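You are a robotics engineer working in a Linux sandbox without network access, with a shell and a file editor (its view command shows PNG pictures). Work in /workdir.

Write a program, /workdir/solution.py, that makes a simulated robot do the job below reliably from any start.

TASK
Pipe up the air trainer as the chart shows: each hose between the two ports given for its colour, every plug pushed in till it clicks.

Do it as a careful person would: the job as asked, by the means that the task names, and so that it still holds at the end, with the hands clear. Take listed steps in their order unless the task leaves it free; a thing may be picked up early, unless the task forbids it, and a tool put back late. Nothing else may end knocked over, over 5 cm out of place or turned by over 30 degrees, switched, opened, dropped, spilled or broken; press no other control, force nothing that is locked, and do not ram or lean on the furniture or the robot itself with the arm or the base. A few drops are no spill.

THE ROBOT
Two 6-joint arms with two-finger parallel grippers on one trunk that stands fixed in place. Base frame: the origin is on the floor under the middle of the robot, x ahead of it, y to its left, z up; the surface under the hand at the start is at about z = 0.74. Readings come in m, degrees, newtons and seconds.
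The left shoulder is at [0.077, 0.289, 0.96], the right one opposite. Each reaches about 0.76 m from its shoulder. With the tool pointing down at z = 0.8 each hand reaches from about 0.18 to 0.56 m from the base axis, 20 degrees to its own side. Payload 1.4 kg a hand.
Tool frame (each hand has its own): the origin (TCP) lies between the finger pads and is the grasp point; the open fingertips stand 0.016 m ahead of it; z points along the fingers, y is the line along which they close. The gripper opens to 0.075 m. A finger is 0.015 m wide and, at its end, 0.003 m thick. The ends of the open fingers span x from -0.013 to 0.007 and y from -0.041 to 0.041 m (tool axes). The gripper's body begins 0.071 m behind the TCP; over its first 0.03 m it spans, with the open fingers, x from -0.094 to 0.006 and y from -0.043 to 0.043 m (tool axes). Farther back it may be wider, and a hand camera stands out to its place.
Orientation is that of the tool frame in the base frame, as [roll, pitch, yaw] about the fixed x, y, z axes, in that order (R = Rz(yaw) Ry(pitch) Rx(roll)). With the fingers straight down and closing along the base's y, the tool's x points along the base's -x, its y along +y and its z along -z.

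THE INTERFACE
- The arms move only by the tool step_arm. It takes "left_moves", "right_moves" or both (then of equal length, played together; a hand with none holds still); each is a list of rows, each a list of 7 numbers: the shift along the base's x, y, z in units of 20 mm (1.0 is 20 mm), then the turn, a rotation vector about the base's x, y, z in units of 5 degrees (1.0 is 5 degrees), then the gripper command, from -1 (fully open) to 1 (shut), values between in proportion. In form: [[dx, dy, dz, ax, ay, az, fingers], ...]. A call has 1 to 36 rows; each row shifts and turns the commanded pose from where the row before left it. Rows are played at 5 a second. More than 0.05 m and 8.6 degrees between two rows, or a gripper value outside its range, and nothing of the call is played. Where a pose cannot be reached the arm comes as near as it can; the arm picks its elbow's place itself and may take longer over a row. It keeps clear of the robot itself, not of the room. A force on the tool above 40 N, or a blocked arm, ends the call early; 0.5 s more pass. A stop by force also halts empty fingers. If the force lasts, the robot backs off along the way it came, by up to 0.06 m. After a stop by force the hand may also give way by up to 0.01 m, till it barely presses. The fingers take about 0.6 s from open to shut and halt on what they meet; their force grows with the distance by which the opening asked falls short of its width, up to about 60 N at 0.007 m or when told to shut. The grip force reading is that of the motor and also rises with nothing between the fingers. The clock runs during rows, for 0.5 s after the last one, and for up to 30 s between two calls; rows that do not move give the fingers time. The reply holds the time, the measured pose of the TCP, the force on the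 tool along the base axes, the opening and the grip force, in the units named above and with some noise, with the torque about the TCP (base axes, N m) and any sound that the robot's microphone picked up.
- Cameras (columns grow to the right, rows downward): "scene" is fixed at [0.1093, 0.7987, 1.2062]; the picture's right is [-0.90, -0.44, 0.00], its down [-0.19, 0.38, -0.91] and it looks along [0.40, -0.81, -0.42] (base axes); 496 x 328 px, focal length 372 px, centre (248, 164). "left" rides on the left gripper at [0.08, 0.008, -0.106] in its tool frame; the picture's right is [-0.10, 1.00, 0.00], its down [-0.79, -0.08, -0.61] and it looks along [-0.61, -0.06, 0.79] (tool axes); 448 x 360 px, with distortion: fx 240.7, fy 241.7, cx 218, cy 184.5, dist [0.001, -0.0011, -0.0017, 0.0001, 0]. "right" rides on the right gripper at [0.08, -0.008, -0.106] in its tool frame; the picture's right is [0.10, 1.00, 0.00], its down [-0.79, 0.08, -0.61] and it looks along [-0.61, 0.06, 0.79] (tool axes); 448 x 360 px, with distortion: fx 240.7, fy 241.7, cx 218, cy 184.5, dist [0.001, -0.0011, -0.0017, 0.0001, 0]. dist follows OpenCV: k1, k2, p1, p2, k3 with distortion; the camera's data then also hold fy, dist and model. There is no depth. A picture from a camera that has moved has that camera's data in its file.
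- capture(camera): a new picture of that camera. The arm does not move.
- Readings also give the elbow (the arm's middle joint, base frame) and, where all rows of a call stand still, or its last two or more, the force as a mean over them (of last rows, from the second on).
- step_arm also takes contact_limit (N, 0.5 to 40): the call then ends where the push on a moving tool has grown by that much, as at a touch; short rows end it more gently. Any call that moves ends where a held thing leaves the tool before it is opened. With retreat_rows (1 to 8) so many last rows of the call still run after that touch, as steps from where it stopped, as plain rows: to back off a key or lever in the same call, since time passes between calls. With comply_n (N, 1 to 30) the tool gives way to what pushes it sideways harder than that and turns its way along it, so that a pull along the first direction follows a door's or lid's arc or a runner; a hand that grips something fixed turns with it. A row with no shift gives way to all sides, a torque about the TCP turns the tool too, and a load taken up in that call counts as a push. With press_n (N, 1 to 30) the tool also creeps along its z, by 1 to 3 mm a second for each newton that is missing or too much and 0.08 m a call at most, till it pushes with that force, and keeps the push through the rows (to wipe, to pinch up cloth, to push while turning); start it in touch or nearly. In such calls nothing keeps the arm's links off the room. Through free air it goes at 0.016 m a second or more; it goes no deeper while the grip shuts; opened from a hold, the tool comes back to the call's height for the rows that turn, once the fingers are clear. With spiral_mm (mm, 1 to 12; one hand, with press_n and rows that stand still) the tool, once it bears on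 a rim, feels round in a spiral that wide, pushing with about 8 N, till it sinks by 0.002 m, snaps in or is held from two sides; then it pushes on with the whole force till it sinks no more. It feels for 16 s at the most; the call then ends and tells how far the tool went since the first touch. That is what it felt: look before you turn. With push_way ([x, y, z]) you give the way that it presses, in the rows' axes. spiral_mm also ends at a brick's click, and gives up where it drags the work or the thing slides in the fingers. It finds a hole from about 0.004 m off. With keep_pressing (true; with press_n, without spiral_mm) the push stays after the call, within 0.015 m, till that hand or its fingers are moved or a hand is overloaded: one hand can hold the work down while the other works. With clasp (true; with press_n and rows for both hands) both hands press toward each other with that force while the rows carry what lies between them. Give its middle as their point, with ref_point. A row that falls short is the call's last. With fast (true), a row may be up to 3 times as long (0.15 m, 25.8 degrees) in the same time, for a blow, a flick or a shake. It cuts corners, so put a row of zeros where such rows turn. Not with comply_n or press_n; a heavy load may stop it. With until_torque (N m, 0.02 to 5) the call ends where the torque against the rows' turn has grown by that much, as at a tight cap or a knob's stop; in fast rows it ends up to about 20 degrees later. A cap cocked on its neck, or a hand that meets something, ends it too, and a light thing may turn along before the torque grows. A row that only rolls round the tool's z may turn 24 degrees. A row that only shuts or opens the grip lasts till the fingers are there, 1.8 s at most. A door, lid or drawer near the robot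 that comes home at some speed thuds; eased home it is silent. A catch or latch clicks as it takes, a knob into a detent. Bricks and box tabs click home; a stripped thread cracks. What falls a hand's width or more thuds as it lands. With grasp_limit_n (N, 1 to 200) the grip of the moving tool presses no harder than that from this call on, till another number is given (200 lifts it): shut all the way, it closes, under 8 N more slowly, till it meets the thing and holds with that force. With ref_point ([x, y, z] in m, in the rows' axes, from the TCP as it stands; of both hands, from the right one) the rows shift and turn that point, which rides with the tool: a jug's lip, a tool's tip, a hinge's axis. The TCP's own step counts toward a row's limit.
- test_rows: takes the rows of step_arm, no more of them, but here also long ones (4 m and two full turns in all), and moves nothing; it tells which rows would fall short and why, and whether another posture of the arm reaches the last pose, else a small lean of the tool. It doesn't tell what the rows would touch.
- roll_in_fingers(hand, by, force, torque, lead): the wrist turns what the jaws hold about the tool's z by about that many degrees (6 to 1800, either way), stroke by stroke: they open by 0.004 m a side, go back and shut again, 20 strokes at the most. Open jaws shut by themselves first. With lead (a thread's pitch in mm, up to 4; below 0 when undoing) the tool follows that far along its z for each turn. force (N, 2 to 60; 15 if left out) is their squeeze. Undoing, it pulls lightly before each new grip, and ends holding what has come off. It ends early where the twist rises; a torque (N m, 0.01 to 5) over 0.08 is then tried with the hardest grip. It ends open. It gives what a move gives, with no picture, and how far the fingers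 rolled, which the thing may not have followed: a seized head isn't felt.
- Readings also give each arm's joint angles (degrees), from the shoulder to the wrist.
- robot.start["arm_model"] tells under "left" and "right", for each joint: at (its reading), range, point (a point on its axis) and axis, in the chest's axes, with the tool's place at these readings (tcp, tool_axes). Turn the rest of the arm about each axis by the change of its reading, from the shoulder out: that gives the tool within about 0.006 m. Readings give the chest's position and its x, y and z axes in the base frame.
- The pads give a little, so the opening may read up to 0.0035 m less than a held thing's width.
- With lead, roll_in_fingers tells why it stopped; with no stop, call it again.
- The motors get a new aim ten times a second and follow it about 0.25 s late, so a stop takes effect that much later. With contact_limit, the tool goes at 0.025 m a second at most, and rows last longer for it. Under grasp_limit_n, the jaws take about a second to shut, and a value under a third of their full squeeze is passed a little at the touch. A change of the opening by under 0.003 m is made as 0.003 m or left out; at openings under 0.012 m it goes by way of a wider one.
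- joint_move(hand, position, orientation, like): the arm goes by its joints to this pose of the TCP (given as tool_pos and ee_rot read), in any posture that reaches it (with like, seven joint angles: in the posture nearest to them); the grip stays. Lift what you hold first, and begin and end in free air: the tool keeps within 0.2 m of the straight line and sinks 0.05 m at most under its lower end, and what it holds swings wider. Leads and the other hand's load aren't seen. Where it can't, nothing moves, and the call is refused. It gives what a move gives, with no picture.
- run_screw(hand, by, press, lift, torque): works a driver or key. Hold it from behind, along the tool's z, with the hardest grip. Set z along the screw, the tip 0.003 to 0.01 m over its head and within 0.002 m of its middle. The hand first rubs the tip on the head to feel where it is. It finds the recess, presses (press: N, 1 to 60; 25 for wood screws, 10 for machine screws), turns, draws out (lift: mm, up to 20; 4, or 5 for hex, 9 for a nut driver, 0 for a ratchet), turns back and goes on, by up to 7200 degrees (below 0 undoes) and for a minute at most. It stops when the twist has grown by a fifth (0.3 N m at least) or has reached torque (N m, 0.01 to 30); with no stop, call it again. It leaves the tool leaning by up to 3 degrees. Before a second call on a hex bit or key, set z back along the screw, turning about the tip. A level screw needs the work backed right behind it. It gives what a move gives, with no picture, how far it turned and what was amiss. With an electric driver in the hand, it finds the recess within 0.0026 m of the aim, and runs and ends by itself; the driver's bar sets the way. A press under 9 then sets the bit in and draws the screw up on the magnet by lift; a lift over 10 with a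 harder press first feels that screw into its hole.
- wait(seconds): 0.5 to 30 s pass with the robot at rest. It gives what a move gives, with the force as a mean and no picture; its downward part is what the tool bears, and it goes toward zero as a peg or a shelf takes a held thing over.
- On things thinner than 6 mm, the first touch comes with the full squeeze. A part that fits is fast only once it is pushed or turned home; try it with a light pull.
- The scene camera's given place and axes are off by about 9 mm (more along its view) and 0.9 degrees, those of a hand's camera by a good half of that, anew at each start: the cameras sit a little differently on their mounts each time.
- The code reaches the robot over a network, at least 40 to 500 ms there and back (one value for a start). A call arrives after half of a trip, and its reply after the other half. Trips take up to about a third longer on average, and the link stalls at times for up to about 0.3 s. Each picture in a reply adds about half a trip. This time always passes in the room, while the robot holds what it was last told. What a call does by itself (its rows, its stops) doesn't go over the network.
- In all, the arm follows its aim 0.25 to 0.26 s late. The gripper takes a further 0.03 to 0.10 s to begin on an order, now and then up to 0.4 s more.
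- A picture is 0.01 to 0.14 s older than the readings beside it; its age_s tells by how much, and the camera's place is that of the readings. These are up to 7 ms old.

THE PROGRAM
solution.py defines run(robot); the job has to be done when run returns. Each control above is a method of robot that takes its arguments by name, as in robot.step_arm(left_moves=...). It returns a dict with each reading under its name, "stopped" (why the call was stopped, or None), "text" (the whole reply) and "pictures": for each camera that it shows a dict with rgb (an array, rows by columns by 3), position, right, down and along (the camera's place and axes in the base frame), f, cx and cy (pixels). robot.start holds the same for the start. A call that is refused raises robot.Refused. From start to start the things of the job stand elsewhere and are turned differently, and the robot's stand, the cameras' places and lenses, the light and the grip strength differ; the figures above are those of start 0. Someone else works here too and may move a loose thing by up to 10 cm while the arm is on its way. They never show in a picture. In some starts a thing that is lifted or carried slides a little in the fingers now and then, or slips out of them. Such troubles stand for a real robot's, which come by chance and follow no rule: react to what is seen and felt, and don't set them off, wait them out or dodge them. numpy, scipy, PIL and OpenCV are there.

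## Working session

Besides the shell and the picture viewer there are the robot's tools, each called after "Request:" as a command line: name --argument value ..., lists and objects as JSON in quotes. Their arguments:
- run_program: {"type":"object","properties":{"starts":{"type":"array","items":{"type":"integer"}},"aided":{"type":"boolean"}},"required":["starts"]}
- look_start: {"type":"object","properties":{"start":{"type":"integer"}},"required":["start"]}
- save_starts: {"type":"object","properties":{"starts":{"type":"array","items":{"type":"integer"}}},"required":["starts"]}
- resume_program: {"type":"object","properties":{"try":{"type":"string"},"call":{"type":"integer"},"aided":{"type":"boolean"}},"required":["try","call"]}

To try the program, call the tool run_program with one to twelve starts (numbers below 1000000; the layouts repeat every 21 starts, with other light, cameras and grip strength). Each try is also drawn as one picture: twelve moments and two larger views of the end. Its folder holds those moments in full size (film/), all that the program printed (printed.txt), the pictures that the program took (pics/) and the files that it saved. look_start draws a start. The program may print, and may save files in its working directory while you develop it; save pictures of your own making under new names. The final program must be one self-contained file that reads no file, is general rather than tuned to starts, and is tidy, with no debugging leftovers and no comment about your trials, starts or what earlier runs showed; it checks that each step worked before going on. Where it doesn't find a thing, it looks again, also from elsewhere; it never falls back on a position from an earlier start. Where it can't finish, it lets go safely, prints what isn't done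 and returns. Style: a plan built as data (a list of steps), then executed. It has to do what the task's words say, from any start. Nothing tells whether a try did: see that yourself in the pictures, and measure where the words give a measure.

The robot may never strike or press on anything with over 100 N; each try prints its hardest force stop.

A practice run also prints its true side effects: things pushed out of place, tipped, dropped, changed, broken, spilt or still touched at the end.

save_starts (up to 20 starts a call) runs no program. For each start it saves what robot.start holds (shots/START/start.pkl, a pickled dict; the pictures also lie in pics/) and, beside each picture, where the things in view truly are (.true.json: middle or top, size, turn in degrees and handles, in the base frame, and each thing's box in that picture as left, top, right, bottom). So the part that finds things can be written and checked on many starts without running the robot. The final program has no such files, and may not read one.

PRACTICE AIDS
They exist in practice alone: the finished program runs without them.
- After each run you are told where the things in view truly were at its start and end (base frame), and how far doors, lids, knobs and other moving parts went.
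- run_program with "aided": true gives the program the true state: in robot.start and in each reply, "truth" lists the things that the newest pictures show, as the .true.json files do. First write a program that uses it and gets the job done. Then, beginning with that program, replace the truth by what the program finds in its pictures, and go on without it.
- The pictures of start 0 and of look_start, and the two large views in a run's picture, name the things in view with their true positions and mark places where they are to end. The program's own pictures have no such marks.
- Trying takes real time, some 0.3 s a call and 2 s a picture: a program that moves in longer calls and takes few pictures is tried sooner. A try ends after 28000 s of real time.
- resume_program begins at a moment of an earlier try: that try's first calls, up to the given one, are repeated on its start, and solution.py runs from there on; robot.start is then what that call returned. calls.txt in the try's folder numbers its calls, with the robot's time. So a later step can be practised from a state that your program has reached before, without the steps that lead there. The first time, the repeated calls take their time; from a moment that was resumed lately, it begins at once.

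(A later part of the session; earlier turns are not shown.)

View /workdir/runs/020_start7/film/11_909s.png

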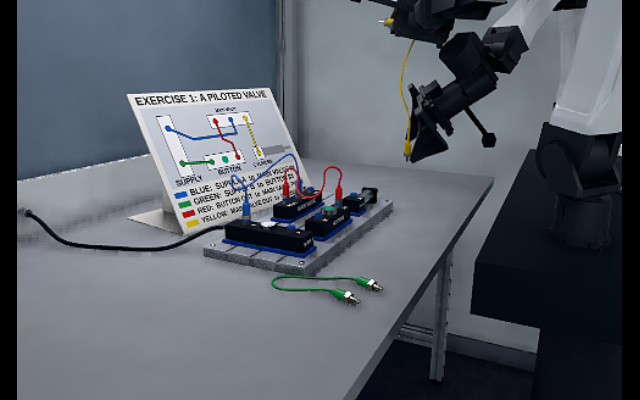

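View /workdir/runs/020_start7/film.png

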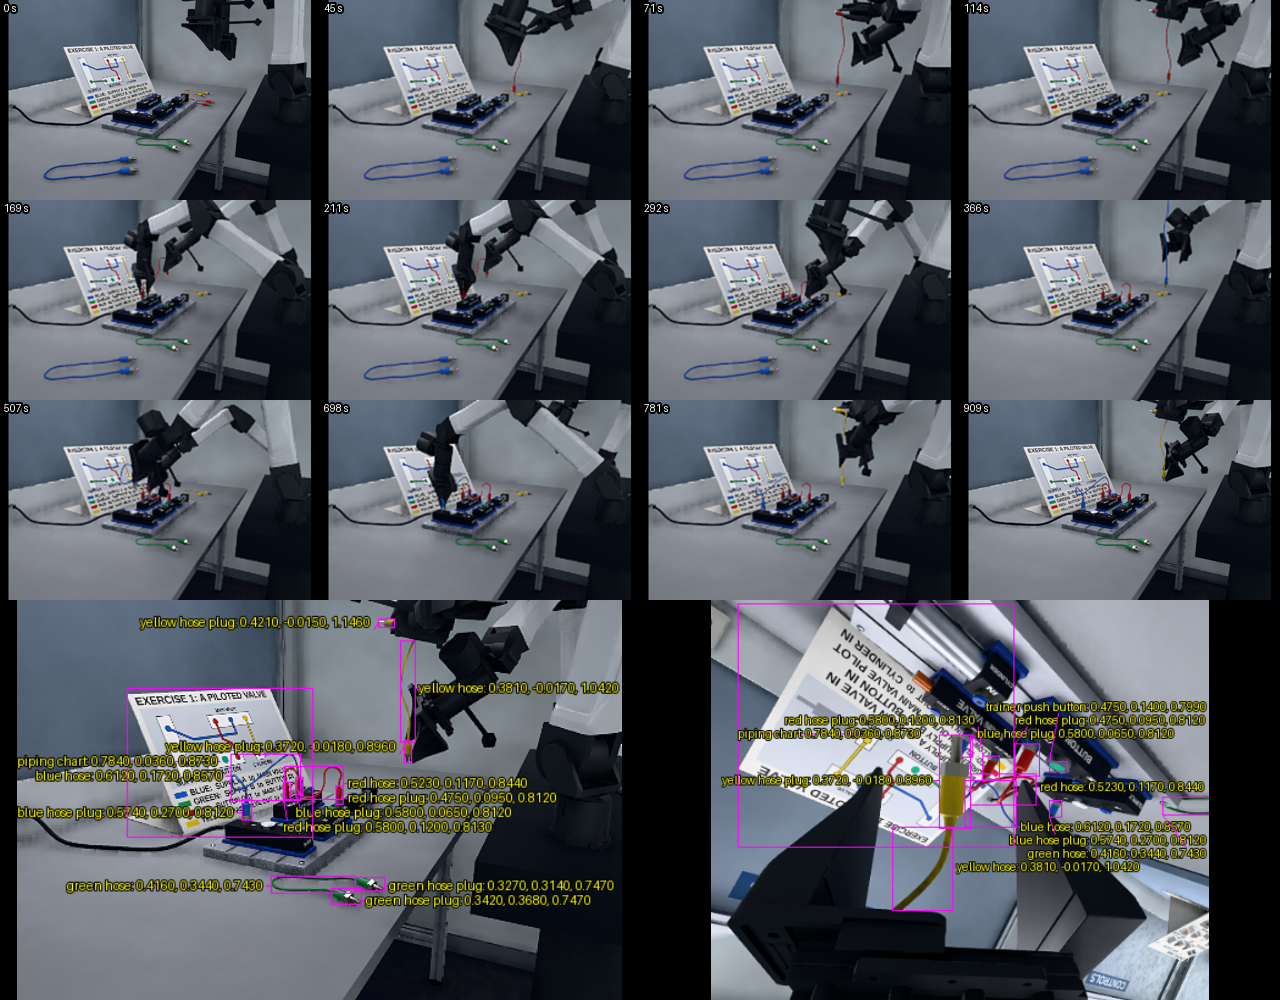

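```bash
cd /workdir && python3 dev/sum.py 019 | cut -c1-300; grep -n "def holding_pose" -A12 old/src_v3/g_job.py; grep -h "side_grasp" runs/020*/trace.txt | cut -c1-110 | head -50
```

```text
== 019_start0

 18 pick_up red: L t9a62 R t27a54 |64 pl.....T[1.5,-1.1,-3.4]p.p.p.F-9.0*p |100 pl...T[-1.4,-1.9,-3.2]p.p.p.F-9.1*p
 132 pick_up blue: R t4a58 L t28a54 |220 pl....T[-0.7,-1.0,-3.7]p.F-8.5*p |248 pl..T[-1.1,1.5,-3.7]p.F-8.7*p
 270 pick_up yellow: L t8a62 R t28a54 |319 pl....T[1.5,0.6,-3.7]p.p.p.F-8.9*p |350 pl..T[-0.6,0.8,-3.1]p.F-9.2*p
 372 pick_up green: R t11a54 L t29a54 |425 pl...T[0.5,-0.5,-3.5]p.F-8.3*p |448 pl..T[-0.9,1.3,-3.0]p.F-8.8*p [475 758s real 2418]
== 019_start1

 18 pick_up red: L t9a54 R t29a54 |82 pl...T[-2.7,2.7,-3.4]p.F-8.7*p |107 pl..T[-1.1,-1.0,-3.0]p.p.p.F-9.0*p
 139 pick_up blue: R t2a58 L t25a54 |240 pl....T[-0.1,-0.3,-4.8]p.p.F-8.1*p |271 pl..T[-1.9,2.1,-3.4]p.F-9.1*p
 293 pick_up yellow: L t6a66 R t24a54 |364 pl..T[-1.0,-0.9,-3.7]p.F-8.2*p |389 pl...T[-0.4,0.8,-3.8] !402:at 43 N p.F-13.3*p
 412 pick_up green:
 414 pick_up green: R t9a54 L t32a54 |483 pl....T[2.7,1.6,-3.1]p.p.p.F-9.1*p |517 pl...T[-0.4,0.8,-3.0]p.p.p.F-9.0*p [550 777s real 2314]
== 019_start2
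730 1382s limit

 18 pick_up red: L t18a66 R t21a54 |65 pl...T[0.1,-0.1,-3.1]p.p.p.p. !91:at 48 N p.p.F-4.2..F[-14.1,4.1,-6.0]..T[-0.7,0.9,-4.3] !120:at 51 N p.p.F-9.0*p |133 pl...T[-0.1,-0.8,-3.5]p.p.F-8.8*p
 160 pick_up blue: R t3a58 L t27a54 |227 pl.......F[-6.0,9.3,-10.1]....T[-0.2,-1.1,-3.9]p.F-8.9*p |273 pl......F[-2.4,-10.2,-8.7]....T[-0.4,0.6,-3.3]p.p.F-8.2*p
 321 pick_up yellow: L t5a54 R t32a54 |374 pl..T[-3.0,-3.2,-3.6]p.p.p.F-9.6*p |402 pl.....T[1.0,-0.3,-3.7]p.F-9.5*p
 431 pick_up green: R t9a54 L t30a54 |483 pl...T[0.3,-0.1,-4.0]p.F-8.4*p |506 pl..T[-1.6,1.6,-3.5]p.F-8.5 !525:at 46 N p !532:at 45 N p !540:at 44 N p
   X 541 plug_in the green plug did not click in supply B
   
 541 pick_up green: |541 pl |541 pl........F[-5.6,3.9,0.5]........F[-5.8,3.3,0.4]........F[-1.5,0.3,0.1]
   X 610 plug_in the green plug did not go into supply B
   
 610 pick_up green: |610 pl |610 pl........F[-4.9,3.5,0.3]..F[-7.4,5.1,-5.3]........F[-1.0,0.2,-0.1]
   X 669 plug_in the green plug did not go into supply B
   
 669 pick_up green: |669 pl |669 pl........F[-3.8,2.8,0.2]..F[-7.8,5.0,-6.7]........F[1.1,0.0,-0.5]
   X 730 plug_in the green plug did not go into supply B
    [730 1382s real 4043]
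== 019_start3
314 511s limit

 18 pick_up red: L t8a54 R t26a54 |76 pl....T[-0.4,0.4,-3.1]p.p.p.F-9.3*p |109 pl..T[-1.2,-1.7,-2.8]p.p.F-9.0*p
 138 pick_up blue: R t3a58 L t32a66 |212 pl...T[-1.1,-1.2,-3.3]p.F-9.1*p |235 pl....T[-4.3,-4.9,-11.4]p.F-11.5
   X 260 plug_in the fingers missed the blue plug
   
 260 pick_up blue:
 278 pick_up blue:
 296 pick_up blue: [314 511s real 1199]
247:    def holding_pose(self, hand, colour):
248-        """The pose from which the hose's other plug hangs at the spot."""
249-        az = -INWARD * hand.outward
250-        R = tool(az, 70)
251-        drop = hose_length(colour) - 0.01 - 0.05 * (R @ hand.held.R)[2, 2]
252-        return Pose(self.hang_spot() + UP * drop - heading(az) * 0.04, R)
253-
254-    def abreast(self):
255-        """Both hands side by side, each with its plug."""
256-        spots = [self.hang_spot() + [0, 0.07 * hand.outward, 0.12] for hand in self.hands]
257-        return {hand: [Pose(spot, tool(-52 * hand.outward, 60))] for hand, spot in zip(self.hands, spots)}
258-
259-    def hand_over(self, colour):
46 76s < side_grasp [left] = [P(381 8 855 az151 el7) P(373 16 890 az-54 el72)] R(421 -23 1148 t99 a90 g12.9) <
73 116s < side_grasp [right] = [P(372 -23 860 az116 el12) P(364 -22 896 az49 el61)] L(424 2 1146 t96 a66 g13.0
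165 258s < side_grasp [left] = [P(397 41 856 az-148 el19) P(382 41 890 az-44 el61)] R(424 -1 1146 t97 a66 g14.
334 526s < side_grasp [right] = [P(352 -20 846 az95 el14) P(344 -14 881 az11 el56)] L(415 18 1243 t98 a80 g12.
358 562s < side_grasp [left] = [P(358 12 853 az-110 el17) P(347 4 887 az-3 el57)] R(420 7 1238 t94 a58 g13.3) 
520 804s < side_grasp [left] = [P(376 18 854 az165 el6) P(367 25 889 az-54 el71)] R(421 -1 1145 t96 a70 g12.9)
547 844s < side_grasp [right] = [P(361 -26 856 az91 el19) P(362 -22 892 az103 el47)] L(421 4 1141 t96 a66 g13.
655 1014s < side_grasp [right] = [P(386 -27 851 az-36 el13) P(393 -39 884 az104 el64)] L(416 25 1125 t99 a90 g
691 1067s < side_grasp [left] = [P(358 30 843 az-96 el16) P(349 22 878 az-3 el53)] R(419 13 1121 t93 a54 g12.9
37 73s < side_grasp [left] = [P(378 6 859 az152 el8) P(368 14 894 az-49 el69)] R(416 -32 1150 t100 a100 g12.9)
59 112s < side_grasp [right] = [P(372 -26 860 az135 el8) P(366 -30 896 az65 el59)] L(423 -4 1146 t95 a62 g12.9
155 287s < side_grasp [right] = [P(380 -34 848 az-177 el3) P(373 -41 883 az53 el56)] L(422 27 1248 t100 a99 g1
199 357s < side_grasp [left] = [P(360 14 862 az-93 el14) P(351 6 898 az-1 el58)] R(422 7 1243 t94 a54 g13.3) <
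343 590s < side_grasp [left] = [P(373 34 878 az175 el21) P(354 38 909 az-23 el74)] R(419 32 1247 t89 a30 g13.8
365 628s < side_grasp [right] = [P(392 -39 883 az142 el29) P(372 -33 913 az21 el66)] L(431 -16 1251 t95 a53 g1
459 804s < side_grasp [left] = [P(386 13 855 az152 el12) P(373 21 888 az-34 el70)] R(432 -2 1145 t97 a70 g12.9
492 858s < side_grasp [right] = [P(375 -34 862 az101 el18) P(365 -24 896 az2 el68)] L(431 -10 1145 t95 a58 g13
614 1072s < side_grasp [right] = [P(382 -13 849 az-150 el16) P(367 -22 881 az30 el70)] L(428 19 1124 t99 a90 g
645 1123s < side_grasp [left] = [P(381 31 846 az-125 el7) P(375 35 882 az-66 el58)] R(432 11 1121 t95 a54 g13.
81 153s < side_grasp [right] = [P(344 -3 851 az-12 el14) P(348 -12 887 az66 el50)] L(424 15 1146 t98 a80 g12.9
114 207s < side_grasp [left] = [P(382 21 873 az-157 el16) P(365 19 906 az-6 el68)] R(422 8 1144 t94 a54 g13.9)
222 398s < side_grasp [right] = [P(367 -22 843 az108 el3) P(362 -27 879 az53 el56)] L(422 23 1244 t99 a90 g12.
261 461s < side_grasp [left] = [P(363 10 860 az-94 el18) P(354 -0 894 az2 el58)] R(425 1 1240 t95 a58 g12.9) <
274 480s < side_grasp [left] = [P(363 6 859 az-105 el11) P(354 2 895 az-13 el58)] R(425 1 1240 t95 a58 g12.9) 
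386 676s < side_grasp [left] = [P(375 4 852 az170 el5) P(371 12 888 az-78 el68)] R(424 -19 1144 t99 a80 g12.9)
417 727s < side_grasp [right] = [P(361 -30 854 az87 el14) P(357 -28 890 az50 el55)] L(424 -0 1143 t96 a66 g12.
525 918s < side_grasp [right] = [P(370 -14 857 az-140 el17) P(359 -27 890 az58 el70)] L(425 4 1123 t96 a70 g12
558 971s < side_grasp [left] = [P(373 30 851 az-105 el9) P(368 32 887 az-61 el59)] R(425 4 1122 t94 a54 g14.0)
42 71s < side_grasp [left] = [P(383 29 856 az136 el2) P(377 37 892 az-55 el56)] R(415 -31 1148 t100 a100 g13.0
72 116s < side_grasp [right] = [P(366 -26 860 az162 el6) P(358 -31 895 az51 el56)] L(422 -11 1147 t94 a54 g13.
247 375s < side_grasp [right] = [P(366 -25 844 az147 el3) P(359 -29 880 az43 el55)] L(421 13 1243 t98 a80 g13.
280 423s < side_grasp [left] = [P(353 12 864 az-83 el17) P(347 4 900 az-9 el56)] R(422 9 1241 t94 a54 g13.9) <
507 778s < side_grasp [left] = [P(367 26 853 az-80 el7) P(363 28 890 az-52 el48)] R(417 -18 1147 t98 a80 g13.0
539 825s < side_grasp [right] = [P(380 -25 869 az108 el23) P(369 -14 903 az7 el55)] L(424 -13 1142 t94 a54 g13
556 847s < side_grasp [right] = [P(378 -25 872 az107 el22) P(367 -16 905 az8 el54)] L(424 -13 1145 t95 a54 g13
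570 865s < side_grasp [right] = [P(377 -26 872 az104 el23) P(366 -16 906 az7 el54)] L(424 -13 1145 t95 a54 g13
584 883s < side_grasp [right] = [P(378 -25 873 az107 el23) P(367 -15 907 az8 el54)] L(424 -13 1146 t95 a54 g13
598 902s < side_grasp [right] = [P(377 -26 873 az105 el23) P(366 -16 906 az7 el54)] L(424 -13 1145 t95 a54 g13
```

```bash
cd /workdir && sed -n '/^81 /,/^256 /p' runs/020_start4/trace.txt | grep -v "sight" | grep -v "< line_up" | cut -c1-200 | head -130
```

```text
81 126s < take_hanging  = None L(424 2 1146 t96 a66 g13.0) R(371 -18 885 t13 a66 g14.0) <423 3 1148 t96> <367 -19 886 t13>
81 126s < hand_over  = None L(424 2 1146 t96 a66 g13.0) R(371 -18 885 t13 a66 g14.0) <423 3 1148 t96> <367 -19 886 t13>
81 126s > plug_in red main valve PILOT
81 126s < approach [left main valve PILOT] = -52 L(424 2 1146 t96 a66 g13.0) R(371 -18 885 t13 a66 g14.0) <423 3 1148 t96> <367 -19 886 t13>
81 126s < standby [right red] = P(518 -114 909 az25 el66) L(424 2 1146 t96 a66 g13.0) R(371 -18 885 t13 a66 g14.0) <423 3 1148 t96> <367 -19 886 t13>
90 140s < tip_offset [left main valve PILOT] = [-2.4, 3.7, 2.4] L(581 22 828 t0 a66 g13.0) R(523 -110 898 t1 a66 g14.0) <576 25 829 t1> <518 -107 899 t1>
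92 144s < tip_offset [left main valve PILOT] = [2.6, 4.0, 0.5] L(585 22 827 t1 a66 g13.0) R(523 -110 898 t1 a66 g14.0) <581 25 827 t1> <517 -107 898 t1>
94 149s < tip_offset [left main valve PILOT] = [2.8, 0.8, 0.5] L(585 20 827 t2 a66 g13.0) R(523 -110 898 t1 a66 g14.0) <581 22 827 t1> <517 -107 898 t1>
96 153s < tip_offset [left main valve PILOT] = [1.5, -1.5, -2.1] L(584 17 824 t1 a66 g12.9) R(523 -111 897 t1 a66 g14.0) <579 20 824 t1> <517 -108 898 t1>
98 157s < tip_offset [left main valve PILOT] = [1.7, -1.7, -3.5] L(584 17 823 t1 a66 g12.9) R(523 -111 897 t1 a66 g14.0) <580 19 823 t1> <517 -108 898 t2>
98 157s < feel_in [left main valve PILOT] = True L(584 17 823 t1 a66 g12.9) R(523 -111 897 t1 a66 g14.0) <580 19 823 t1> <517 -108 898 t2>
99 160s      push [578.8, 27.0, 827.1] F [-0.4, 0.4, 17.0] <580 19 821 t2> <517 -108 897 t2>
100 162s      push [580.5, 26.5, 833.1] F [2.5, -3.3, 11.9] <580 19 823 t2> <517 -108 897 t2>
100 162s < push [left] = None L(586 21 822 t1 a66 g12.9) R(523 -111 897 t1 a66 g14.0) <580 19 823 t2> <517 -108 897 t2>
101 162s < tip_offset [left main valve PILOT] = [1.6, -1.5, -3.5] L(584 18 822 t2 a66 g12.9) R(523 -111 897 t1 a66 g14.0) <580 19 823 t1> <517 -108 897 t2>
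102 165s      push [578.9, 22.3, 826.3] F [-6.3, 1.4, 13.1] <581 19 819 t4> <517 -108 897 t2>
103 166s      push [580.0, 20.1, 831.1] F [3.5, -0.1, 2.6] <581 19 819 t3> <517 -108 897 t2>
103 166s < push [left] = None L(584 14 819 t3 a66 g12.9) R(523 -111 897 t1 a66 g14.0) <581 19 819 t3> <517 -108 897 t2>
104 166s < tip_offset [left main valve PILOT] = [1.2, -0.8, -7.8] L(586 16 818 t3 a66 g12.9) R(523 -111 897 t1 a66 g14.0) <581 19 819 t3> <517 -108 897 t2>
105 170s      push [579.0, 22.9, 823.8] F [-13.8, 11.9, 23.0] <581 19 819 t4> <517 -108 897 t2>
106 171s      push [580.6, 21.8, 829.7] F [-2.8, 4.6, 4.6] <581 19 819 t3> <517 -108 897 t2>
106 171s < push [left] = None L(584 17 817 t7 a66 g12.9) R(523 -111 897 t1 a66 g14.0) <581 19 819 t3> <517 -108 897 t2>
107 171s < tip_offset [left main valve PILOT] = [-0.7, 1.3, -7.9] L(585 18 818 t7 a66 g12.9) R(523 -111 897 t1 a66 g14.0) <581 19 819 t3> <517 -108 897 t2>
108 174s      push [574.0, 32.3, 817.5] F [19.0, -14.7, 25.1] <579 20 817 t3> <518 -109 897 t2>
109 175s    ! play [] stopped in row 5 (left hand): the force on the tool passed its limit at 46 N (the readings are from after the stop); the commanded pose is now the mea
109 175s      push [579.3, 28.7, 828.8] F [10.2, -7.7, 3.4] <579 20 817 t3> <518 -108 897 t2>
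109 175s < push [left] = None L(585 23 817 t4 a66 g13.1) R(523 -110 897 t1 a66 g14.0) <579 20 817 t3> <518 -108 897 t2>
110 175s < tip_offset [left main valve PILOT] = [0.4, 1.6, -9.6] L(583 20 817 t4 a66 g13.1) R(523 -110 897 t1 a66 g14.0) <579 20 817 t3> <518 -108 897 t2>
112 177s < tip_offset [left main valve PILOT] = [-0.0, 1.3, -9.5] L(584 19 817 t3 a66 g13.0) R(523 -110 897 t1 a66 g14.0) <579 20 817 t2> <518 -108 897 t2>
114 179s < tip_offset [left main valve PILOT] = [1.5, 2.3, -9.0] L(583 18 818 t6 a66 g13.4) R(523 -110 897 t1 a66 g14.0) <579 20 817 t3> <518 -108 897 t2>
115 180s < sink [left main valve PILOT] = True L(585 20 817 t5 a66 g13.3) R(523 -110 897 t1 a66 g14.0) <579 20 817 t3> <518 -108 897 t2>
116 182s < plug_in  = None R(523 -111 896 t1 a66 g14.0) <579 20 817 t2> <517 -108 897 t2>
116 182s > press_home red main valve PILOT
122 189s    ! play ['left hand out of reach, approached as far as the arm can: row 1 (row 1: the arm is stretched; short by 0.008 m and 1.0 degrees)'] 
122 189s X straddle an arm was stopped while it was lining up R(522 -110 896 t1 a66 g14.0) <581 20 817 t2> <518 -108 897 t2>
122 189s X press_home an arm was stopped while it was lining up R(522 -110 896 t1 a66 g14.0) <581 20 817 t2> <518 -108 897 t2>
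122 189s > press_home red main valve PILOT
127 195s < straddle [left red main valve PILOT] = P(583 19 792 az0 el0) R(523 -110 897 t1 a66 g14.0) <580 19 817 t2> <518 -108 897 t1>
128 196s < close_on [left red] = None L(583 20 818 t0 a38 g13.3) R(523 -110 897 t1 a66 g14.0) <580 20 817 t1> <518 -108 897 t1>
129 198s      push [565.0, 29.3, 814.3] F [3.3, -1.1, -4.1] <594 12 850 t2> <518 -108 897 t2>
130 199s      push [587.7, 15.9, 844.8] F [-1.0, -0.1, 3.3] <593 10 841 t3> <518 -108 897 t2>
130 199s < push [left] = None L(590 13 832 t1 a38 g13.0) R(523 -110 897 t1 a66 g14.0) <593 10 841 t3> <518 -108 897 t2>
131 201s      push [554.8, 35.5, 819.1] F [-3.6, 1.5, -0.5] <540 42 807 t8> <518 -108 897 t2>
132 203s      push [581.2, 20.9, 846.9] F [-12.1, 3.1, -0.5] <543 36 802 t3> <518 -108 897 t2>
132 203s < push [left] = None L(583 18 834 t1 a38 g13.0) R(523 -110 897 t1 a66 g14.0) <543 36 802 t3> <518 -108 897 t2>
133 205s      push [545.5, 39.5, 818.8] F [4.4, -1.8, -2.2] <549 37 830 t7> <518 -108 897 t2>
134 206s      push [569.7, 26.6, 845.4] F [-10.8, 3.7, 0.0] <533 42 812 t5> <518 -108 897 t2>
134 206s < push [left] = None L(572 25 832 t4 a38 g13.0) R(523 -110 897 t1 a66 g14.0) <533 42 812 t5> <518 -108 897 t2>
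135 208s      push [559.9, 43.5, 830.6] F [-3.5, 1.3, 0.8] <549 47 816 t8> <518 -108 897 t2>
136 209s      push [577.8, 30.7, 855.5] F [-2.9, 0.1, 2.1] <560 35 806 t8> <518 -108 897 t2>
136 209s < push [left] = None L(579 28 842 t3 a38 g13.0) R(523 -110 897 t1 a66 g14.0) <560 35 806 t8> <518 -108 897 t2>
137 211s      push [551.6, 40.3, 829.8] F [4.0, -2.7, -2.7] <556 38 829 t8> <518 -108 897 t2>
138 213s      push [569.4, 30.5, 851.2] F [0.7, 0.1, -0.8] <541 42 835 t3> <518 -108 897 t2>
138 213s < push [left] = None L(572 28 838 t3 a38 g13.0) R(523 -110 897 t1 a66 g14.0) <541 42 835 t3> <518 -108 897 t2>
139 215s      push [557.8, 46.7, 826.2] F [5.1, -2.5, -2.8] <565 43 834 t5> <518 -108 897 t2>
140 216s      push [575.5, 36.3, 846.9] F [3.9, -2.2, -0.3] <545 46 836 t3> <518 -108 897 t2>
140 216s < push [left] = None L(578 33 834 t1 a38 g13.0) R(523 -110 897 t1 a66 g14.0) <545 46 836 t3> <518 -108 897 t2>
151 230s X straddle the red plug is not in main valve PILOT R(522 -110 896 t1 a66 g14.0) <508 -126 770 t69> <518 -108 897 t2>
151 230s X press_home the red plug is not in main valve PILOT R(522 -110 896 t1 a66 g14.0) <508 -126 770 t69> <518 -108 897 t2>
151 230s > hand_over red
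154 244s > take_hanging left red
158 249s < at_rest [left red] =  R(424 -1 1146 t97 a66 g14.0) <391 35 883 t18> <424 -2 1146 t97>
165 258s < at_rest [left red] =  R(424 -1 1146 t97 a66 g14.0) <391 35 883 t18> <424 -2 1146 t97>
165 258s   hose [377.8, 29.0, 997.4] [-10.0, -6.0, 0.0]
165 258s < side_grasp [left] = [P(397 41 856 az-148 el19) P(382 41 890 az-44 el61)] R(424 -1 1146 t97 a66 g14.0) <391 35 883 t18> <424 -2 1146 t97>
173 268s < at_rest [left red] =  R(424 -1 1146 t97 a66 g14.0) <391 35 883 t18> <424 -2 1146 t97>
177 273s < close_on [left red] = None L(391 38 882 t18 a58 g13.9) R(424 -1 1146 t97 a66 g14.0) <392 35 884 t18> <424 -2 1146 t97>
178 273s < take_hanging  = None L(391 38 883 t18 a58 g13.9) R(424 -1 1146 t97 a66 g14.0) <392 35 884 t18> <424 -2 1146 t97>
178 273s < hand_over  = None L(391 38 883 t18 a58 g13.9) R(424 -1 1146 t97 a66 g14.0) <392 35 884 t18> <424 -2 1146 t97>
178 273s > plug_in red main valve PILOT
178 273s < approach [left main valve PILOT] = -48 L(391 38 883 t18 a58 g13.9) R(424 -1 1146 t97 a66 g14.0) <392 35 884 t18> <424 -2 1146 t97>
178 273s < standby [right red] = P(516 -114 908 az25 el66) L(391 38 883 t18 a58 g13.9) R(424 -1 1146 t97 a66 g14.0) <392 35 884 t18> <424 -2 1146 t97>
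189 290s < tip_offset [left main valve PILOT] = [-3.1, 3.5, 5.0] L(579 22 831 t1 a58 g13.9) R(519 -111 895 t1 a66 g14.0) <580 20 832 t1> <515 -108 895 t2>
191 294s < tip_offset [left main valve PILOT] = [-3.0, 3.7, -3.6] L(580 22 823 t0 a58 g13.9) R(519 -111 894 t1 a66 g14.0) <580 20 823 t0> <514 -108 895 t2>
191 294s < feel_in [left main valve PILOT] = True L(580 22 823 t0 a58 g13.9) R(519 -111 894 t1 a66 g14.0) <580 20 823 t0> <514 -108 895 t2>
192 297s      push [577.4, 26.3, 831.0] F [-10.2, 6.9, 11.5] <582 19 822 t7> <514 -108 895 t2>
193 298s      push [578.6, 24.5, 834.0] F [-17.8, 10.3, 4.4] <583 19 822 t7> <514 -108 895 t2>
193 298s < push [left] = None L(583 19 823 t7 a58 g13.9) R(519 -111 894 t1 a66 g14.0) <583 19 822 t7> <514 -108 895 t2>
194 298s < tip_offset [left main valve PILOT] = [-3.4, 4.1, -4.2] L(582 21 822 t7 a58 g13.9) R(519 -111 894 t1 a66 g14.0) <583 19 822 t7> <514 -108 895 t2>
195 301s      push [577.7, 26.7, 831.4] F [-14.4, 8.7, 11.7] <583 18 822 t10> <514 -108 895 t2>
196 302s      push [578.8, 25.7, 834.8] F [0.0, 2.6, 3.6] <583 18 822 t9> <514 -108 895 t2>
196 302s < push [left] = None L(582 21 823 t11 a58 g13.9) R(519 -111 894 t1 a66 g14.0) <583 18 822 t9> <514 -108 895 t2>
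197 302s < tip_offset [left main valve PILOT] = [-4.2, 4.8, -3.4] L(583 21 822 t11 a58 g13.9) R(519 -111 894 t1 a66 g14.0) <583 18 822 t9> <514 -108 895 t2>
198 305s      push [574.5, 30.9, 828.7] F [-3.0, 1.5, 3.5] <581 20 820 t2> <514 -108 894 t2>
199 306s      push [575.9, 29.0, 829.9] F [-14.6, 10.0, 7.7] <581 20 820 t3> <514 -108 895 t2>
199 306s < push [left] = None L(581 23 819 t4 a58 g13.9) R(519 -111 894 t1 a66 g14.0) <581 20 820 t3> <514 -108 895 t2>
200 306s < tip_offset [left main valve PILOT] = [-3.7, 4.4, -6.5] L(581 23 820 t4 a58 g13.9) R(519 -111 894 t1 a66 g14.0) <581 20 820 t3> <514 -108 895 t2>
201 310s      push [577.3, 27.3, 829.6] F [-17.4, 12.3, 16.3] <582 19 820 t7> <514 -108 895 t2>
202 312s      push [578.2, 26.6, 833.8] F [4.7, 0.6, 3.8] <582 19 820 t6> <514 -108 894 t2>
202 312s < push [left] = None L(581 22 822 t15 a58 g13.5) R(519 -111 894 t1 a66 g14.0) <582 19 820 t6> <514 -108 894 t2>
203 312s < tip_offset [left main valve PILOT] = [-6.5, 7.5, -4.6] L(581 22 820 t15 a58 g13.5) R(519 -111 894 t1 a66 g14.0) <582 19 820 t6> <514 -108 894 t2>
204 315s      push [573.3, 34.4, 825.7] F [-0.2, -0.3, 3.5] <580 21 818 t3> <514 -109 894 t2>
205 316s      push [575.5, 31.7, 828.4] F [-16.2, 7.5, 3.8] <580 21 818 t4> <514 -108 894 t2>
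205 316s < push [left] = None L(580 26 817 t7 a58 g13.5) R(519 -111 894 t1 a66 g14.0) <580 21 818 t4> <514 -108 894 t2>
206 316s < tip_offset [left main valve PILOT] = [-6.1, 7.3, -8.0] L(579 25 818 t7 a58 g13.5) R(519 -111 894 t1 a66 g14.0) <580 21 818 t4> <514 -108 894 t2>
208 318s < tip_offset [left main valve PILOT] = [-6.1, 7.3, -8.0] L(580 26 818 t8 a58 g13.5) R(519 -111 894 t1 a66 g14.0) <581 22 818 t5> <514 -108 894 t2>
210 320s < tip_offset [left main valve PILOT] = [-6.0, 7.0, -8.3] L(579 23 818 t6 a58 g13.5) R(519 -111 894 t1 a66 g14.0) <580 21 818 t3> <514 -109 894 t2>
211 321s < sink [left main valve PILOT] = True L(581 26 817 t7 a58 g13.5) R(519 -111 894 t1 a66 g14.0) <580 21 818 t4> <515 -109 894 t2>
212 323s    ! play ["left hand out of reach, approached as far as the arm can: row 1 (row 1: the arm can't take that pose from this posture; short by 0.0 m and 7.0 degrees"] 
212 323s < plug_in  = None R(519 -111 894 t1 a66 g14.0) <580 21 818 t2> <515 -109 894 t2>
212 323s > press_home red main valve PILOT
213 325s    ! play ['left hand out of reach, approached as far as the arm can: row 5 (row 5: the arm is stretched; short by 0.002 m and 3.0 degrees)'] 
213 325s X straddle an arm was stopped while it was lining up R(519 -109 895 t1 a66 g14.0) <581 19 818 t4> <514 -105 895 t2>
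213 325s X press_home an arm was stopped while it was lining up R(519 -109 895 t1 a66 g14.0) <581 19 818 t4> <514 -105 895 t2>
213 325s > press_home red main valve PILOT
220 333s < straddle [left red main valve PILOT] = P(582 19 793 az0 el0) R(520 -109 895 t1 a66 g14.0) <581 19 818 t2> <515 -106 895 t2>
221 334s < close_on [left red] = None L(582 22 817 t0 a34 g14.0) R(520 -109 895 t1 a66 g14.0) <580 20 818 t1> <515 -106 895 t2>
222 336s      push [569.4, 30.4, 828.7] F [-7.1, 3.7, 21.5] <582 19 819 t5> <514 -106 896 t2>
223 337s      push [582.6, 23.5, 841.9] F [4.5, -2.1, 3.2] <580 20 818 t1> <515 -106 895 t2>
223 337s < push [left] = None L(585 21 830 t1 a34 g14.0) R(520 -109 895 t1 a66 g14.0) <580 20 818 t1> <515 -106 895 t2>
224 340s      push [567.3, 33.6, 841.1] F [-6.3, 3.5, 28.1] <577 23 827 t4> <514 -106 895 t2>
225 341s      push [571.4, 32.3, 843.3] F [9.6, -4.9, -1.1] <576 24 844 t0> <515 -106 895 t2>
225 341s < push [left] = None L(574 31 831 t3 a34 g13.9) R(520 -109 895 t1 a66 g14.0) <576 24 844 t0> <515 -106 895 t2>
226 343s      push [543.4, 47.4, 813.9] F [4.9, -2.1, -2.3] <541 44 814 t8> <515 -106 895 t2>
227 344s      push [567.7, 36.7, 835.2] F [7.6, -3.9, 2.5] <510 62 795 t2> <515 -106 895 t2>
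227 344s < push [left] = None L(571 35 823 t2 a34 g13.9) R(520 -109 895 t1 a66 g14.0) <510 62 795 t2> <515 -106 895 t2>
228 346s      push [543.9, 55.4, 800.6] F [7.7, -3.6, -2.0] <527 58 783 t14> <515 -106 895 t2>
229 348s      push [582.9, 40.3, 834.1] F [7.7, -3.2, 3.0] <515 64 788 t3> <515 -106 895 t2>
229 348s < push [left] = None L(587 37 822 t7 a34 g13.9) R(520 -109 895 t1 a66 g14.0) <515 64 788 t3> <515 -106 895 t2>
230 349s    ! play [] stopped in row 3 (left hand): the force on the tool passed its limit at 46 N (the readings are from after the stop); the commanded pose is now the mea
230 349s      push [583.2, 35.7, 854.5] F [6.9, -4.2, 1.0] <518 59 777 t49> <515 -106 895 t2>
231 350s      push [576.3, 38.7, 847.4] F [-0.7, 0.3, -0.3] <567 41 809 t52> <515 -106 895 t2>
231 350s < push [left] = None L(579 37 835 t3 a34 g12.9) R(520 -109 895 t1 a66 g14.0) <567 41 809 t52> <515 -106 895 t2>
232 352s      push [546.8, 63.7, 820.4] F [-3.8, 1.0, 14.7] <514 74 779 t60> <515 -106 895 t2>
233 354s      push [560.3, 60.7, 837.7] F [-2.2, 0.0, 4.4] <517 74 780 t49> <515 -106 895 t2>
233 354s < push [left] = None L(564 58 826 t4 a34 g12.9) R(520 -109 894 t1 a66 g14.0) <517 74 780 t49> <515 -106 895 t2>
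234 356s    ! play ["left hand out of reach, approached as far as the arm can: row 1 (row 1: the arm can't take that pose from this posture; short by 0.0 m and 3.0 degrees"] 
246 371s < straddle [left red main valve PILOT] = P(582 19 782 az0 el0) R(519 -109 894 t1 a66 g14.0) <564 59 777 t45> <515 -107 895 t2>
248 374s X close_on the fingers missed the red plug R(519 -107 894 t1 a66 g14.0) <562 61 776 t49> <513 -104 895 t2>
248 374s X press_home the fingers missed the red plug R(519 -107 894 t1 a66 g14.0) <562 61 776 t49> <513 -104 895 t2>
```

```bash
cd /workdir && cat > dev/j.py <<'E'
import pickle,sys,glob,numpy as np
d=sorted(glob.glob('/workdir/runs/%s*'%sys.argv[1]))[-1]
log=pickle.load(open(d+'/log.pkl','rb'))
a,b=map(int,sys.argv[2].split('-')); s=sys.argv[3]
for i in range(a,b+1):
    n,kw,r=log[i]
    if n=='capture': continue
    m=np.array(kw.get(s+'_moves',[[0]*7]))
    print(i,n,len(m),'d',(m[:,:3].sum(0)*20).round(0),(m[:,3:6].sum(0)*5).round(0),'p',(np.array(r[s+'_tool_pos'])*1e3).round(0),r[s+'_ee_rot'],'q',r[s+'_joint angles'],'F',r[s+'_contact_force'],'t',r['t'])
    if len(sys.argv)>4: print('    ',r['text'].split('\n')[0:3])
E
python3 dev/j.py 020_start4 114-140 left; echo; python3 dev/j.py 020_start4 211-234 left
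```

```text
115 step_arm 1 d [8. 6. 0.] [0. 0. 0.] p [587.  29. 809.] [175.5, 59.7, 124.9] q [21.8, 50.2, 0.0, 92.3, -19.1, 66.0, -17.6] F [0.3, -7.3, 2.6] t 180.0
116 step_arm 3 d [0. 0. 0.] [0. 0. 0.] p [587.  29. 810.] [177.3, 60.1, 126.4] q [21.5, 50.2, 0.0, 92.2, -19.2, 65.1, -16.9] F [-4.3, -0.1, 3.9] t 181.5
117 step_arm 9 d [ 1. -3.  1.] [22. 22.  2.] p [583.  30. 798.] [-176.5, 27.7, 133.1] q [25.0, 73.4, 0.0, 30.9, 50.9, 76.7, -19.8] F [9.6, -3.8, -2.0] t 184.0
118 step_arm 3 d [-1.  1. 21.] [ 0. -2. -1.] p [581.  31. 820.] [-178.3, 28.7, 131.5] q [25.2, 68.1, 0.0, 36.8, 49.1, 77.4, -20.8] F [13.5, -5.2, -1.2] t 185.2
119 step_arm 2 d [ 1. -1. -1.] [-0. -0. -1.] p [582.  31. 821.] [-178.6, 28.9, 130.9] q [25.2, 68.5, 0.0, 35.8, 49.4, 77.4, -21.3] F [5.1, -1.6, 0.4] t 186.3
121 step_arm 2 d [ 8. -7.  1.] [-1.  0. -1.] p [582.  30. 814.] [-177.5, 26.8, 130.8] q [25.3, 78.2, 0.0, 17.3, 60.6, 77.2, -21.7] F [4.2, -0.9, -6.4] t 187.9
122 step_arm 3 d [ 7. -6.  9.] [-2. -2. -0.] p [566.  38. 804.] [-175.6, 22.5, 131.3] q [25.3, 78.8, 0.0, 17.5, 64.6, 77.2, -22.1] F [5.2, -2.2, -9.5] t 188.8
123 step_arm 4 d [ 24. -13.  20.] [-7. -8. -3.] p [606.  17. 839.] [179.6, 37.3, 126.0] q [24.5, 67.2, 0.0, 37.3, 41.8, 73.0, -24.2] F [-15.6, 6.8, -3.3] t 190.3
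124 step_arm 4 d [-15.   6. -20.] [ 2.  5. -1.] p [600.  15. 826.] [-178.1, 36.5, 126.5] q [24.4, 68.4, 0.0, 37.4, 42.1, 71.5, -24.3] F [-11.5, 4.3, 0.5] t 191.8
125 step_arm 3 d [-10.   8.  -6.] [2. 3. 0.] p [590.  21. 821.] [-176.4, 33.8, 127.5] q [24.4, 68.6, 0.0, 37.0, 45.3, 71.6, -24.4] F [-6.6, 3.4, 2.0] t 193.1
127 step_arm 2 d [ 1.  5. -1.] [ 1. -0.  1.] p [592.  26. 820.] [-176.9, 32.9, 127.9] q [24.1, 69.3, 0.0, 35.6, 46.6, 72.4, -24.4] F [2.3, -1.7, 1.3] t 194.7
128 step_arm 3 d [0. 0. 0.] [0. 0. 0.] p [592.  26. 820.] [-177.0, 33.2, 127.9] q [24.1, 68.6, 0.0, 37.0, 45.6, 72.4, -24.4] F [-13.1, 5.6, -0.4] t 196.2
129 step_arm 6 d [-13.   7.  -6.] [4. 4. 0.] p [575.  33. 806.] [-175.6, 25.8, 128.8] q [24.8, 78.9, 0.0, 17.3, 62.2, 74.8, -24.5] F [3.3, -1.1, -4.1] t 198.1
130 step_arm 2 d [ 19. -15.  14.] [-4. -4. -0.] p [599.  19. 834.] [-178.2, 33.2, 127.1] q [24.7, 77.6, 0.0, 15.9, 57.3, 73.3, -24.4] F [-1.0, -0.1, 3.3] t 199.2
131 step_arm 7 d [-29.  20. -11.] [6. 6. 0.] p [565.  39. 812.] [-175.4, 23.4, 128.8] q [25.0, 75.2, 0.0, 23.2, 62.4, 75.7, -24.8] F [-3.6, 1.5, -0.5] t 201.4
132 step_arm 2 d [ 22. -15.  18.] [-6. -6. -0.] p [592.  24. 836.] [-178.4, 32.8, 127.0] q [24.6, 69.2, 0.0, 32.2, 49.8, 73.6, -24.6] F [-12.1, 3.1, -0.5] t 202.8
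133 step_arm 8 d [-28.  17. -14.] [8. 7. 0.] p [556.  44. 813.] [-175.5, 20.4, 128.7] q [25.4, 77.1, 0.0, 18.5, 67.7, 77.2, -24.8] F [4.4, -1.8, -2.2] t 205.1
134 step_arm 2 d [ 18. -13.  15.] [-5. -6. -0.] p [581.  30. 836.] [-178.4, 29.2, 127.3] q [25.1, 69.0, 0.0, 31.5, 53.8, 75.5, -24.7] F [-10.8, 3.7, 0.0] t 206.4
135 step_arm 6 d [-14.  19. -13.] [2. 6. 1.] p [570.  47. 823.] [-174.6, 24.3, 129.9] q [23.8, 76.9, 0.0, 17.4, 66.1, 74.6, -24.8] F [-3.5, 1.3, 0.8] t 208.2
136 step_arm 2 d [ 24. -13.  23.] [-6. -5. -0.] p [589.  33. 846.] [-174.0, 31.6, 129.5] q [23.1, 76.2, 0.0, 15.4, 62.4, 70.6, -24.6] F [-2.9, 0.1, 2.1] t 209.4
137 step_arm 7 d [-20.   8. -13.] [9. 2. 0.] p [562.  44. 823.] [-176.3, 22.0, 128.4] q [25.1, 76.1, 0.0, 18.4, 67.2, 77.0, -25.1] F [4.0, -2.7, -2.7] t 211.4
138 step_arm 3 d [ 17. -13.  14.] [-6. -8. -0.] p [580.  34. 841.] [179.8, 31.1, 126.5] q [24.9, 62.8, 0.0, 43.1, 46.1, 75.9, -25.0] F [0.7, 0.1, -0.8] t 212.7
139 step_arm 7 d [-12.  17. -18.] [3. 9. 1.] p [568.  50. 819.] [-174.5, 23.4, 130.0] q [23.6, 76.9, 0.0, 18.0, 66.3, 74.8, -25.0] F [5.1, -2.5, -2.8] t 214.8
140 step_arm 3 d [ 18. -11.  14.] [-7. -7. -1.] p [586.  39. 836.] [-175.9, 33.5, 128.7] q [22.8, 63.8, 0.0, 42.8, 45.0, 71.0, -24.9] F [3.9, -2.2, -0.3] t 216.0

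211 step_arm 1 d [7. 7. 0.] [0. 0. 0.] p [583.  31. 814.] [-174.0, 46.8, 136.1] q [22.4, 52.4, 0.0, 76.6, 7.9, 68.7, -15.6] F [-18.8, 8.2, 2.1] t 321.0
212 step_arm 3 d [0. 0. 0.] [0. 0. 0.] p [582.  33. 813.] [-173.9, 46.4, 136.2] q [22.3, 52.4, 0.0, 76.7, 8.3, 68.7, -15.7] F [0.8, -0.3, -0.6] t 323.3
213 step_arm 6 d [  4. -11.   2.] [13. 11.  6.] p [594.  20. 823.] [-175.5, 30.4, 138.6] q [25.4, 76.3, 0.0, 20.4, 55.0, 77.6, -14.1] F [-9.1, 4.7, -1.8] t 325.0
214 step_arm 3 d [-9.  4. -4.] [ 2. -1.  5.] p [599.  16. 835.] [-179.2, 33.3, 141.8] q [26.5, 67.7, 0.0, 36.1, 43.6, 82.8, -9.8] F [0.1, 1.1, 2.4] t 326.3
215 step_arm 3 d [-14.   8. -17.] [ 2.  4. -0.] p [587.  22. 817.] [-178.7, 29.5, 142.1] q [26.6, 68.8, 0.0, 36.6, 45.8, 83.2, -9.9] F [-3.3, 1.6, 2.2] t 327.6
216 step_arm 2 d [-3.  2.  2.] [ 0.  0. -0.] p [583.  25. 815.] [-178.4, 28.5, 142.2] q [26.5, 68.4, 0.0, 37.7, 46.2, 83.1, -10.0] F [0.4, -0.6, 0.7] t 328.6
218 step_arm 2 d [ 6. -0.  8.] [ 0. -0. -1.] p [582.  28. 815.] [-178.5, 26.5, 141.6] q [26.4, 72.0, 0.0, 29.9, 52.4, 83.2, -10.7] F [12.2, -5.3, -3.3] t 330.4
219 step_arm 2 d [ 7. -3.  9.] [-1. -2. -0.] p [591.  24. 829.] [-179.1, 29.5, 141.3] q [26.3, 70.5, 0.0, 30.4, 50.4, 83.1, -10.8] F [6.1, -2.7, -0.3] t 331.5
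220 step_arm 2 d [-2.  0. -7.] [ 0.  1. -0.] p [590.  25. 821.] [-178.9, 28.4, 141.4] q [26.3, 72.8, 0.0, 27.5, 52.1, 83.1, -10.9] F [10.7, -5.3, 0.0] t 332.6
221 step_arm 3 d [0. 0. 0.] [0. 0. 0.] p [589.  27. 819.] [-179.2, 28.2, 141.2] q [26.3, 71.7, 0.0, 29.9, 50.9, 83.3, -11.1] F [-12.3, 5.1, 0.2] t 334.0
222 step_arm 7 d [-19.  14. -22.] [4. 6. 0.] p [579.  34. 820.] [-178.6, 24.4, 141.6] q [26.2, 78.4, 0.0, 15.1, 62.9, 83.6, -11.2] F [-7.1, 3.7, 21.5] t 336.1
223 step_arm 2 d [ 19. -11.  28.] [-4. -6. -0.] p [593.  26. 832.] [-179.0, 29.2, 141.1] q [26.0, 72.1, 0.0, 26.6, 52.9, 82.8, -11.3] F [4.5, -2.1, 3.2] t 337.2
224 step_arm 8 d [-30.  19. -25.] [6. 9. 0.] p [577.  36. 833.] [-178.7, 24.2, 141.5] q [26.0, 77.1, 0.0, 14.9, 64.5, 83.6, -11.4] F [-6.3, 3.5, 28.1] t 339.5
225 step_arm 3 d [ 29. -16.  38.] [-6. -9. -0.] p [581.  35. 834.] [-178.6, 25.9, 141.6] q [25.9, 71.9, 0.0, 25.4, 57.6, 83.2, -11.4] F [9.6, -4.9, -1.1] t 340.8
226 step_arm 9 d [-34.  21. -32.] [ 7. 10.  0.] p [552.  51. 809.] [-177.8, 16.7, 141.7] q [26.1, 76.8, 0.0, 19.7, 67.5, 84.4, -11.7] F [4.9, -2.1, -2.3] t 343.2
227 step_arm 2 d [ 9. -6.  8.] [-5. -7. -0.] p [577.  40. 825.] [179.3, 28.6, 140.6] q [26.0, 61.8, 0.0, 48.1, 42.0, 84.3, -11.8] F [7.6, -3.9, 2.5] t 344.3
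228 step_arm 7 d [ -2.  12. -17.] [2. 8. 1.] p [552.  58. 796.] [-174.2, 16.3, 143.5] q [24.3, 77.2, 0.0, 22.0, 66.1, 80.9, -11.9] F [7.7, -3.6, -2.0] t 346.4
229 step_arm 3 d [ 2. -4.  4.] [-6. -8. -0.] p [593.  42. 822.] [-178.6, 35.7, 141.6] q [23.9, 58.4, 0.0, 58.0, 29.0, 80.2, -11.9] F [7.7, -3.2, 3.0] t 347.6
230 step_arm 8 d [  3.   0. -10.] [ 9.  5. -0.] p [593.  38. 843.] [-177.4, 34.4, 141.8] q [24.1, 59.9, 0.0, 49.7, 37.4, 79.6, -11.8] F [6.9, -4.2, 1.0] t 348.8
231 step_arm 3 d [-6.  3. -2.] [ 8.  4. -0.] p [586.  41. 839.] [179.3, 25.6, 139.9] q [25.6, 75.7, 0.0, 16.7, 62.5, 84.5, -13.1] F [-0.7, 0.3, -0.3] t 350.1
232 step_arm 8 d [-40.  26. -39.] [ 2. 10.  1.] p [555.  67. 814.] [-177.6, 18.9, 141.7] q [24.2, 66.6, 0.0, 39.0, 56.5, 83.1, -13.4] F [-3.8, 1.0, 14.7] t 352.4
233 step_arm 3 d [ 8. -0. 12.] [ -6. -10.  -0.] p [569.  63. 827.] [-179.1, 32.2, 140.7] q [23.3, 53.0, 0.0, 65.5, 30.5, 80.7, -13.6] F [-2.2, 0.0, 4.4] t 353.7
234 step_arm 3 d [0. 0. 0.] [0. 0. 0.] p [560.  67. 815.] [-178.3, 30.2, 141.0] q [23.3, 53.3, 0.0, 67.2, 30.7, 80.6, -13.7] F [7.1, -3.9, 0.3] t 356.3
```

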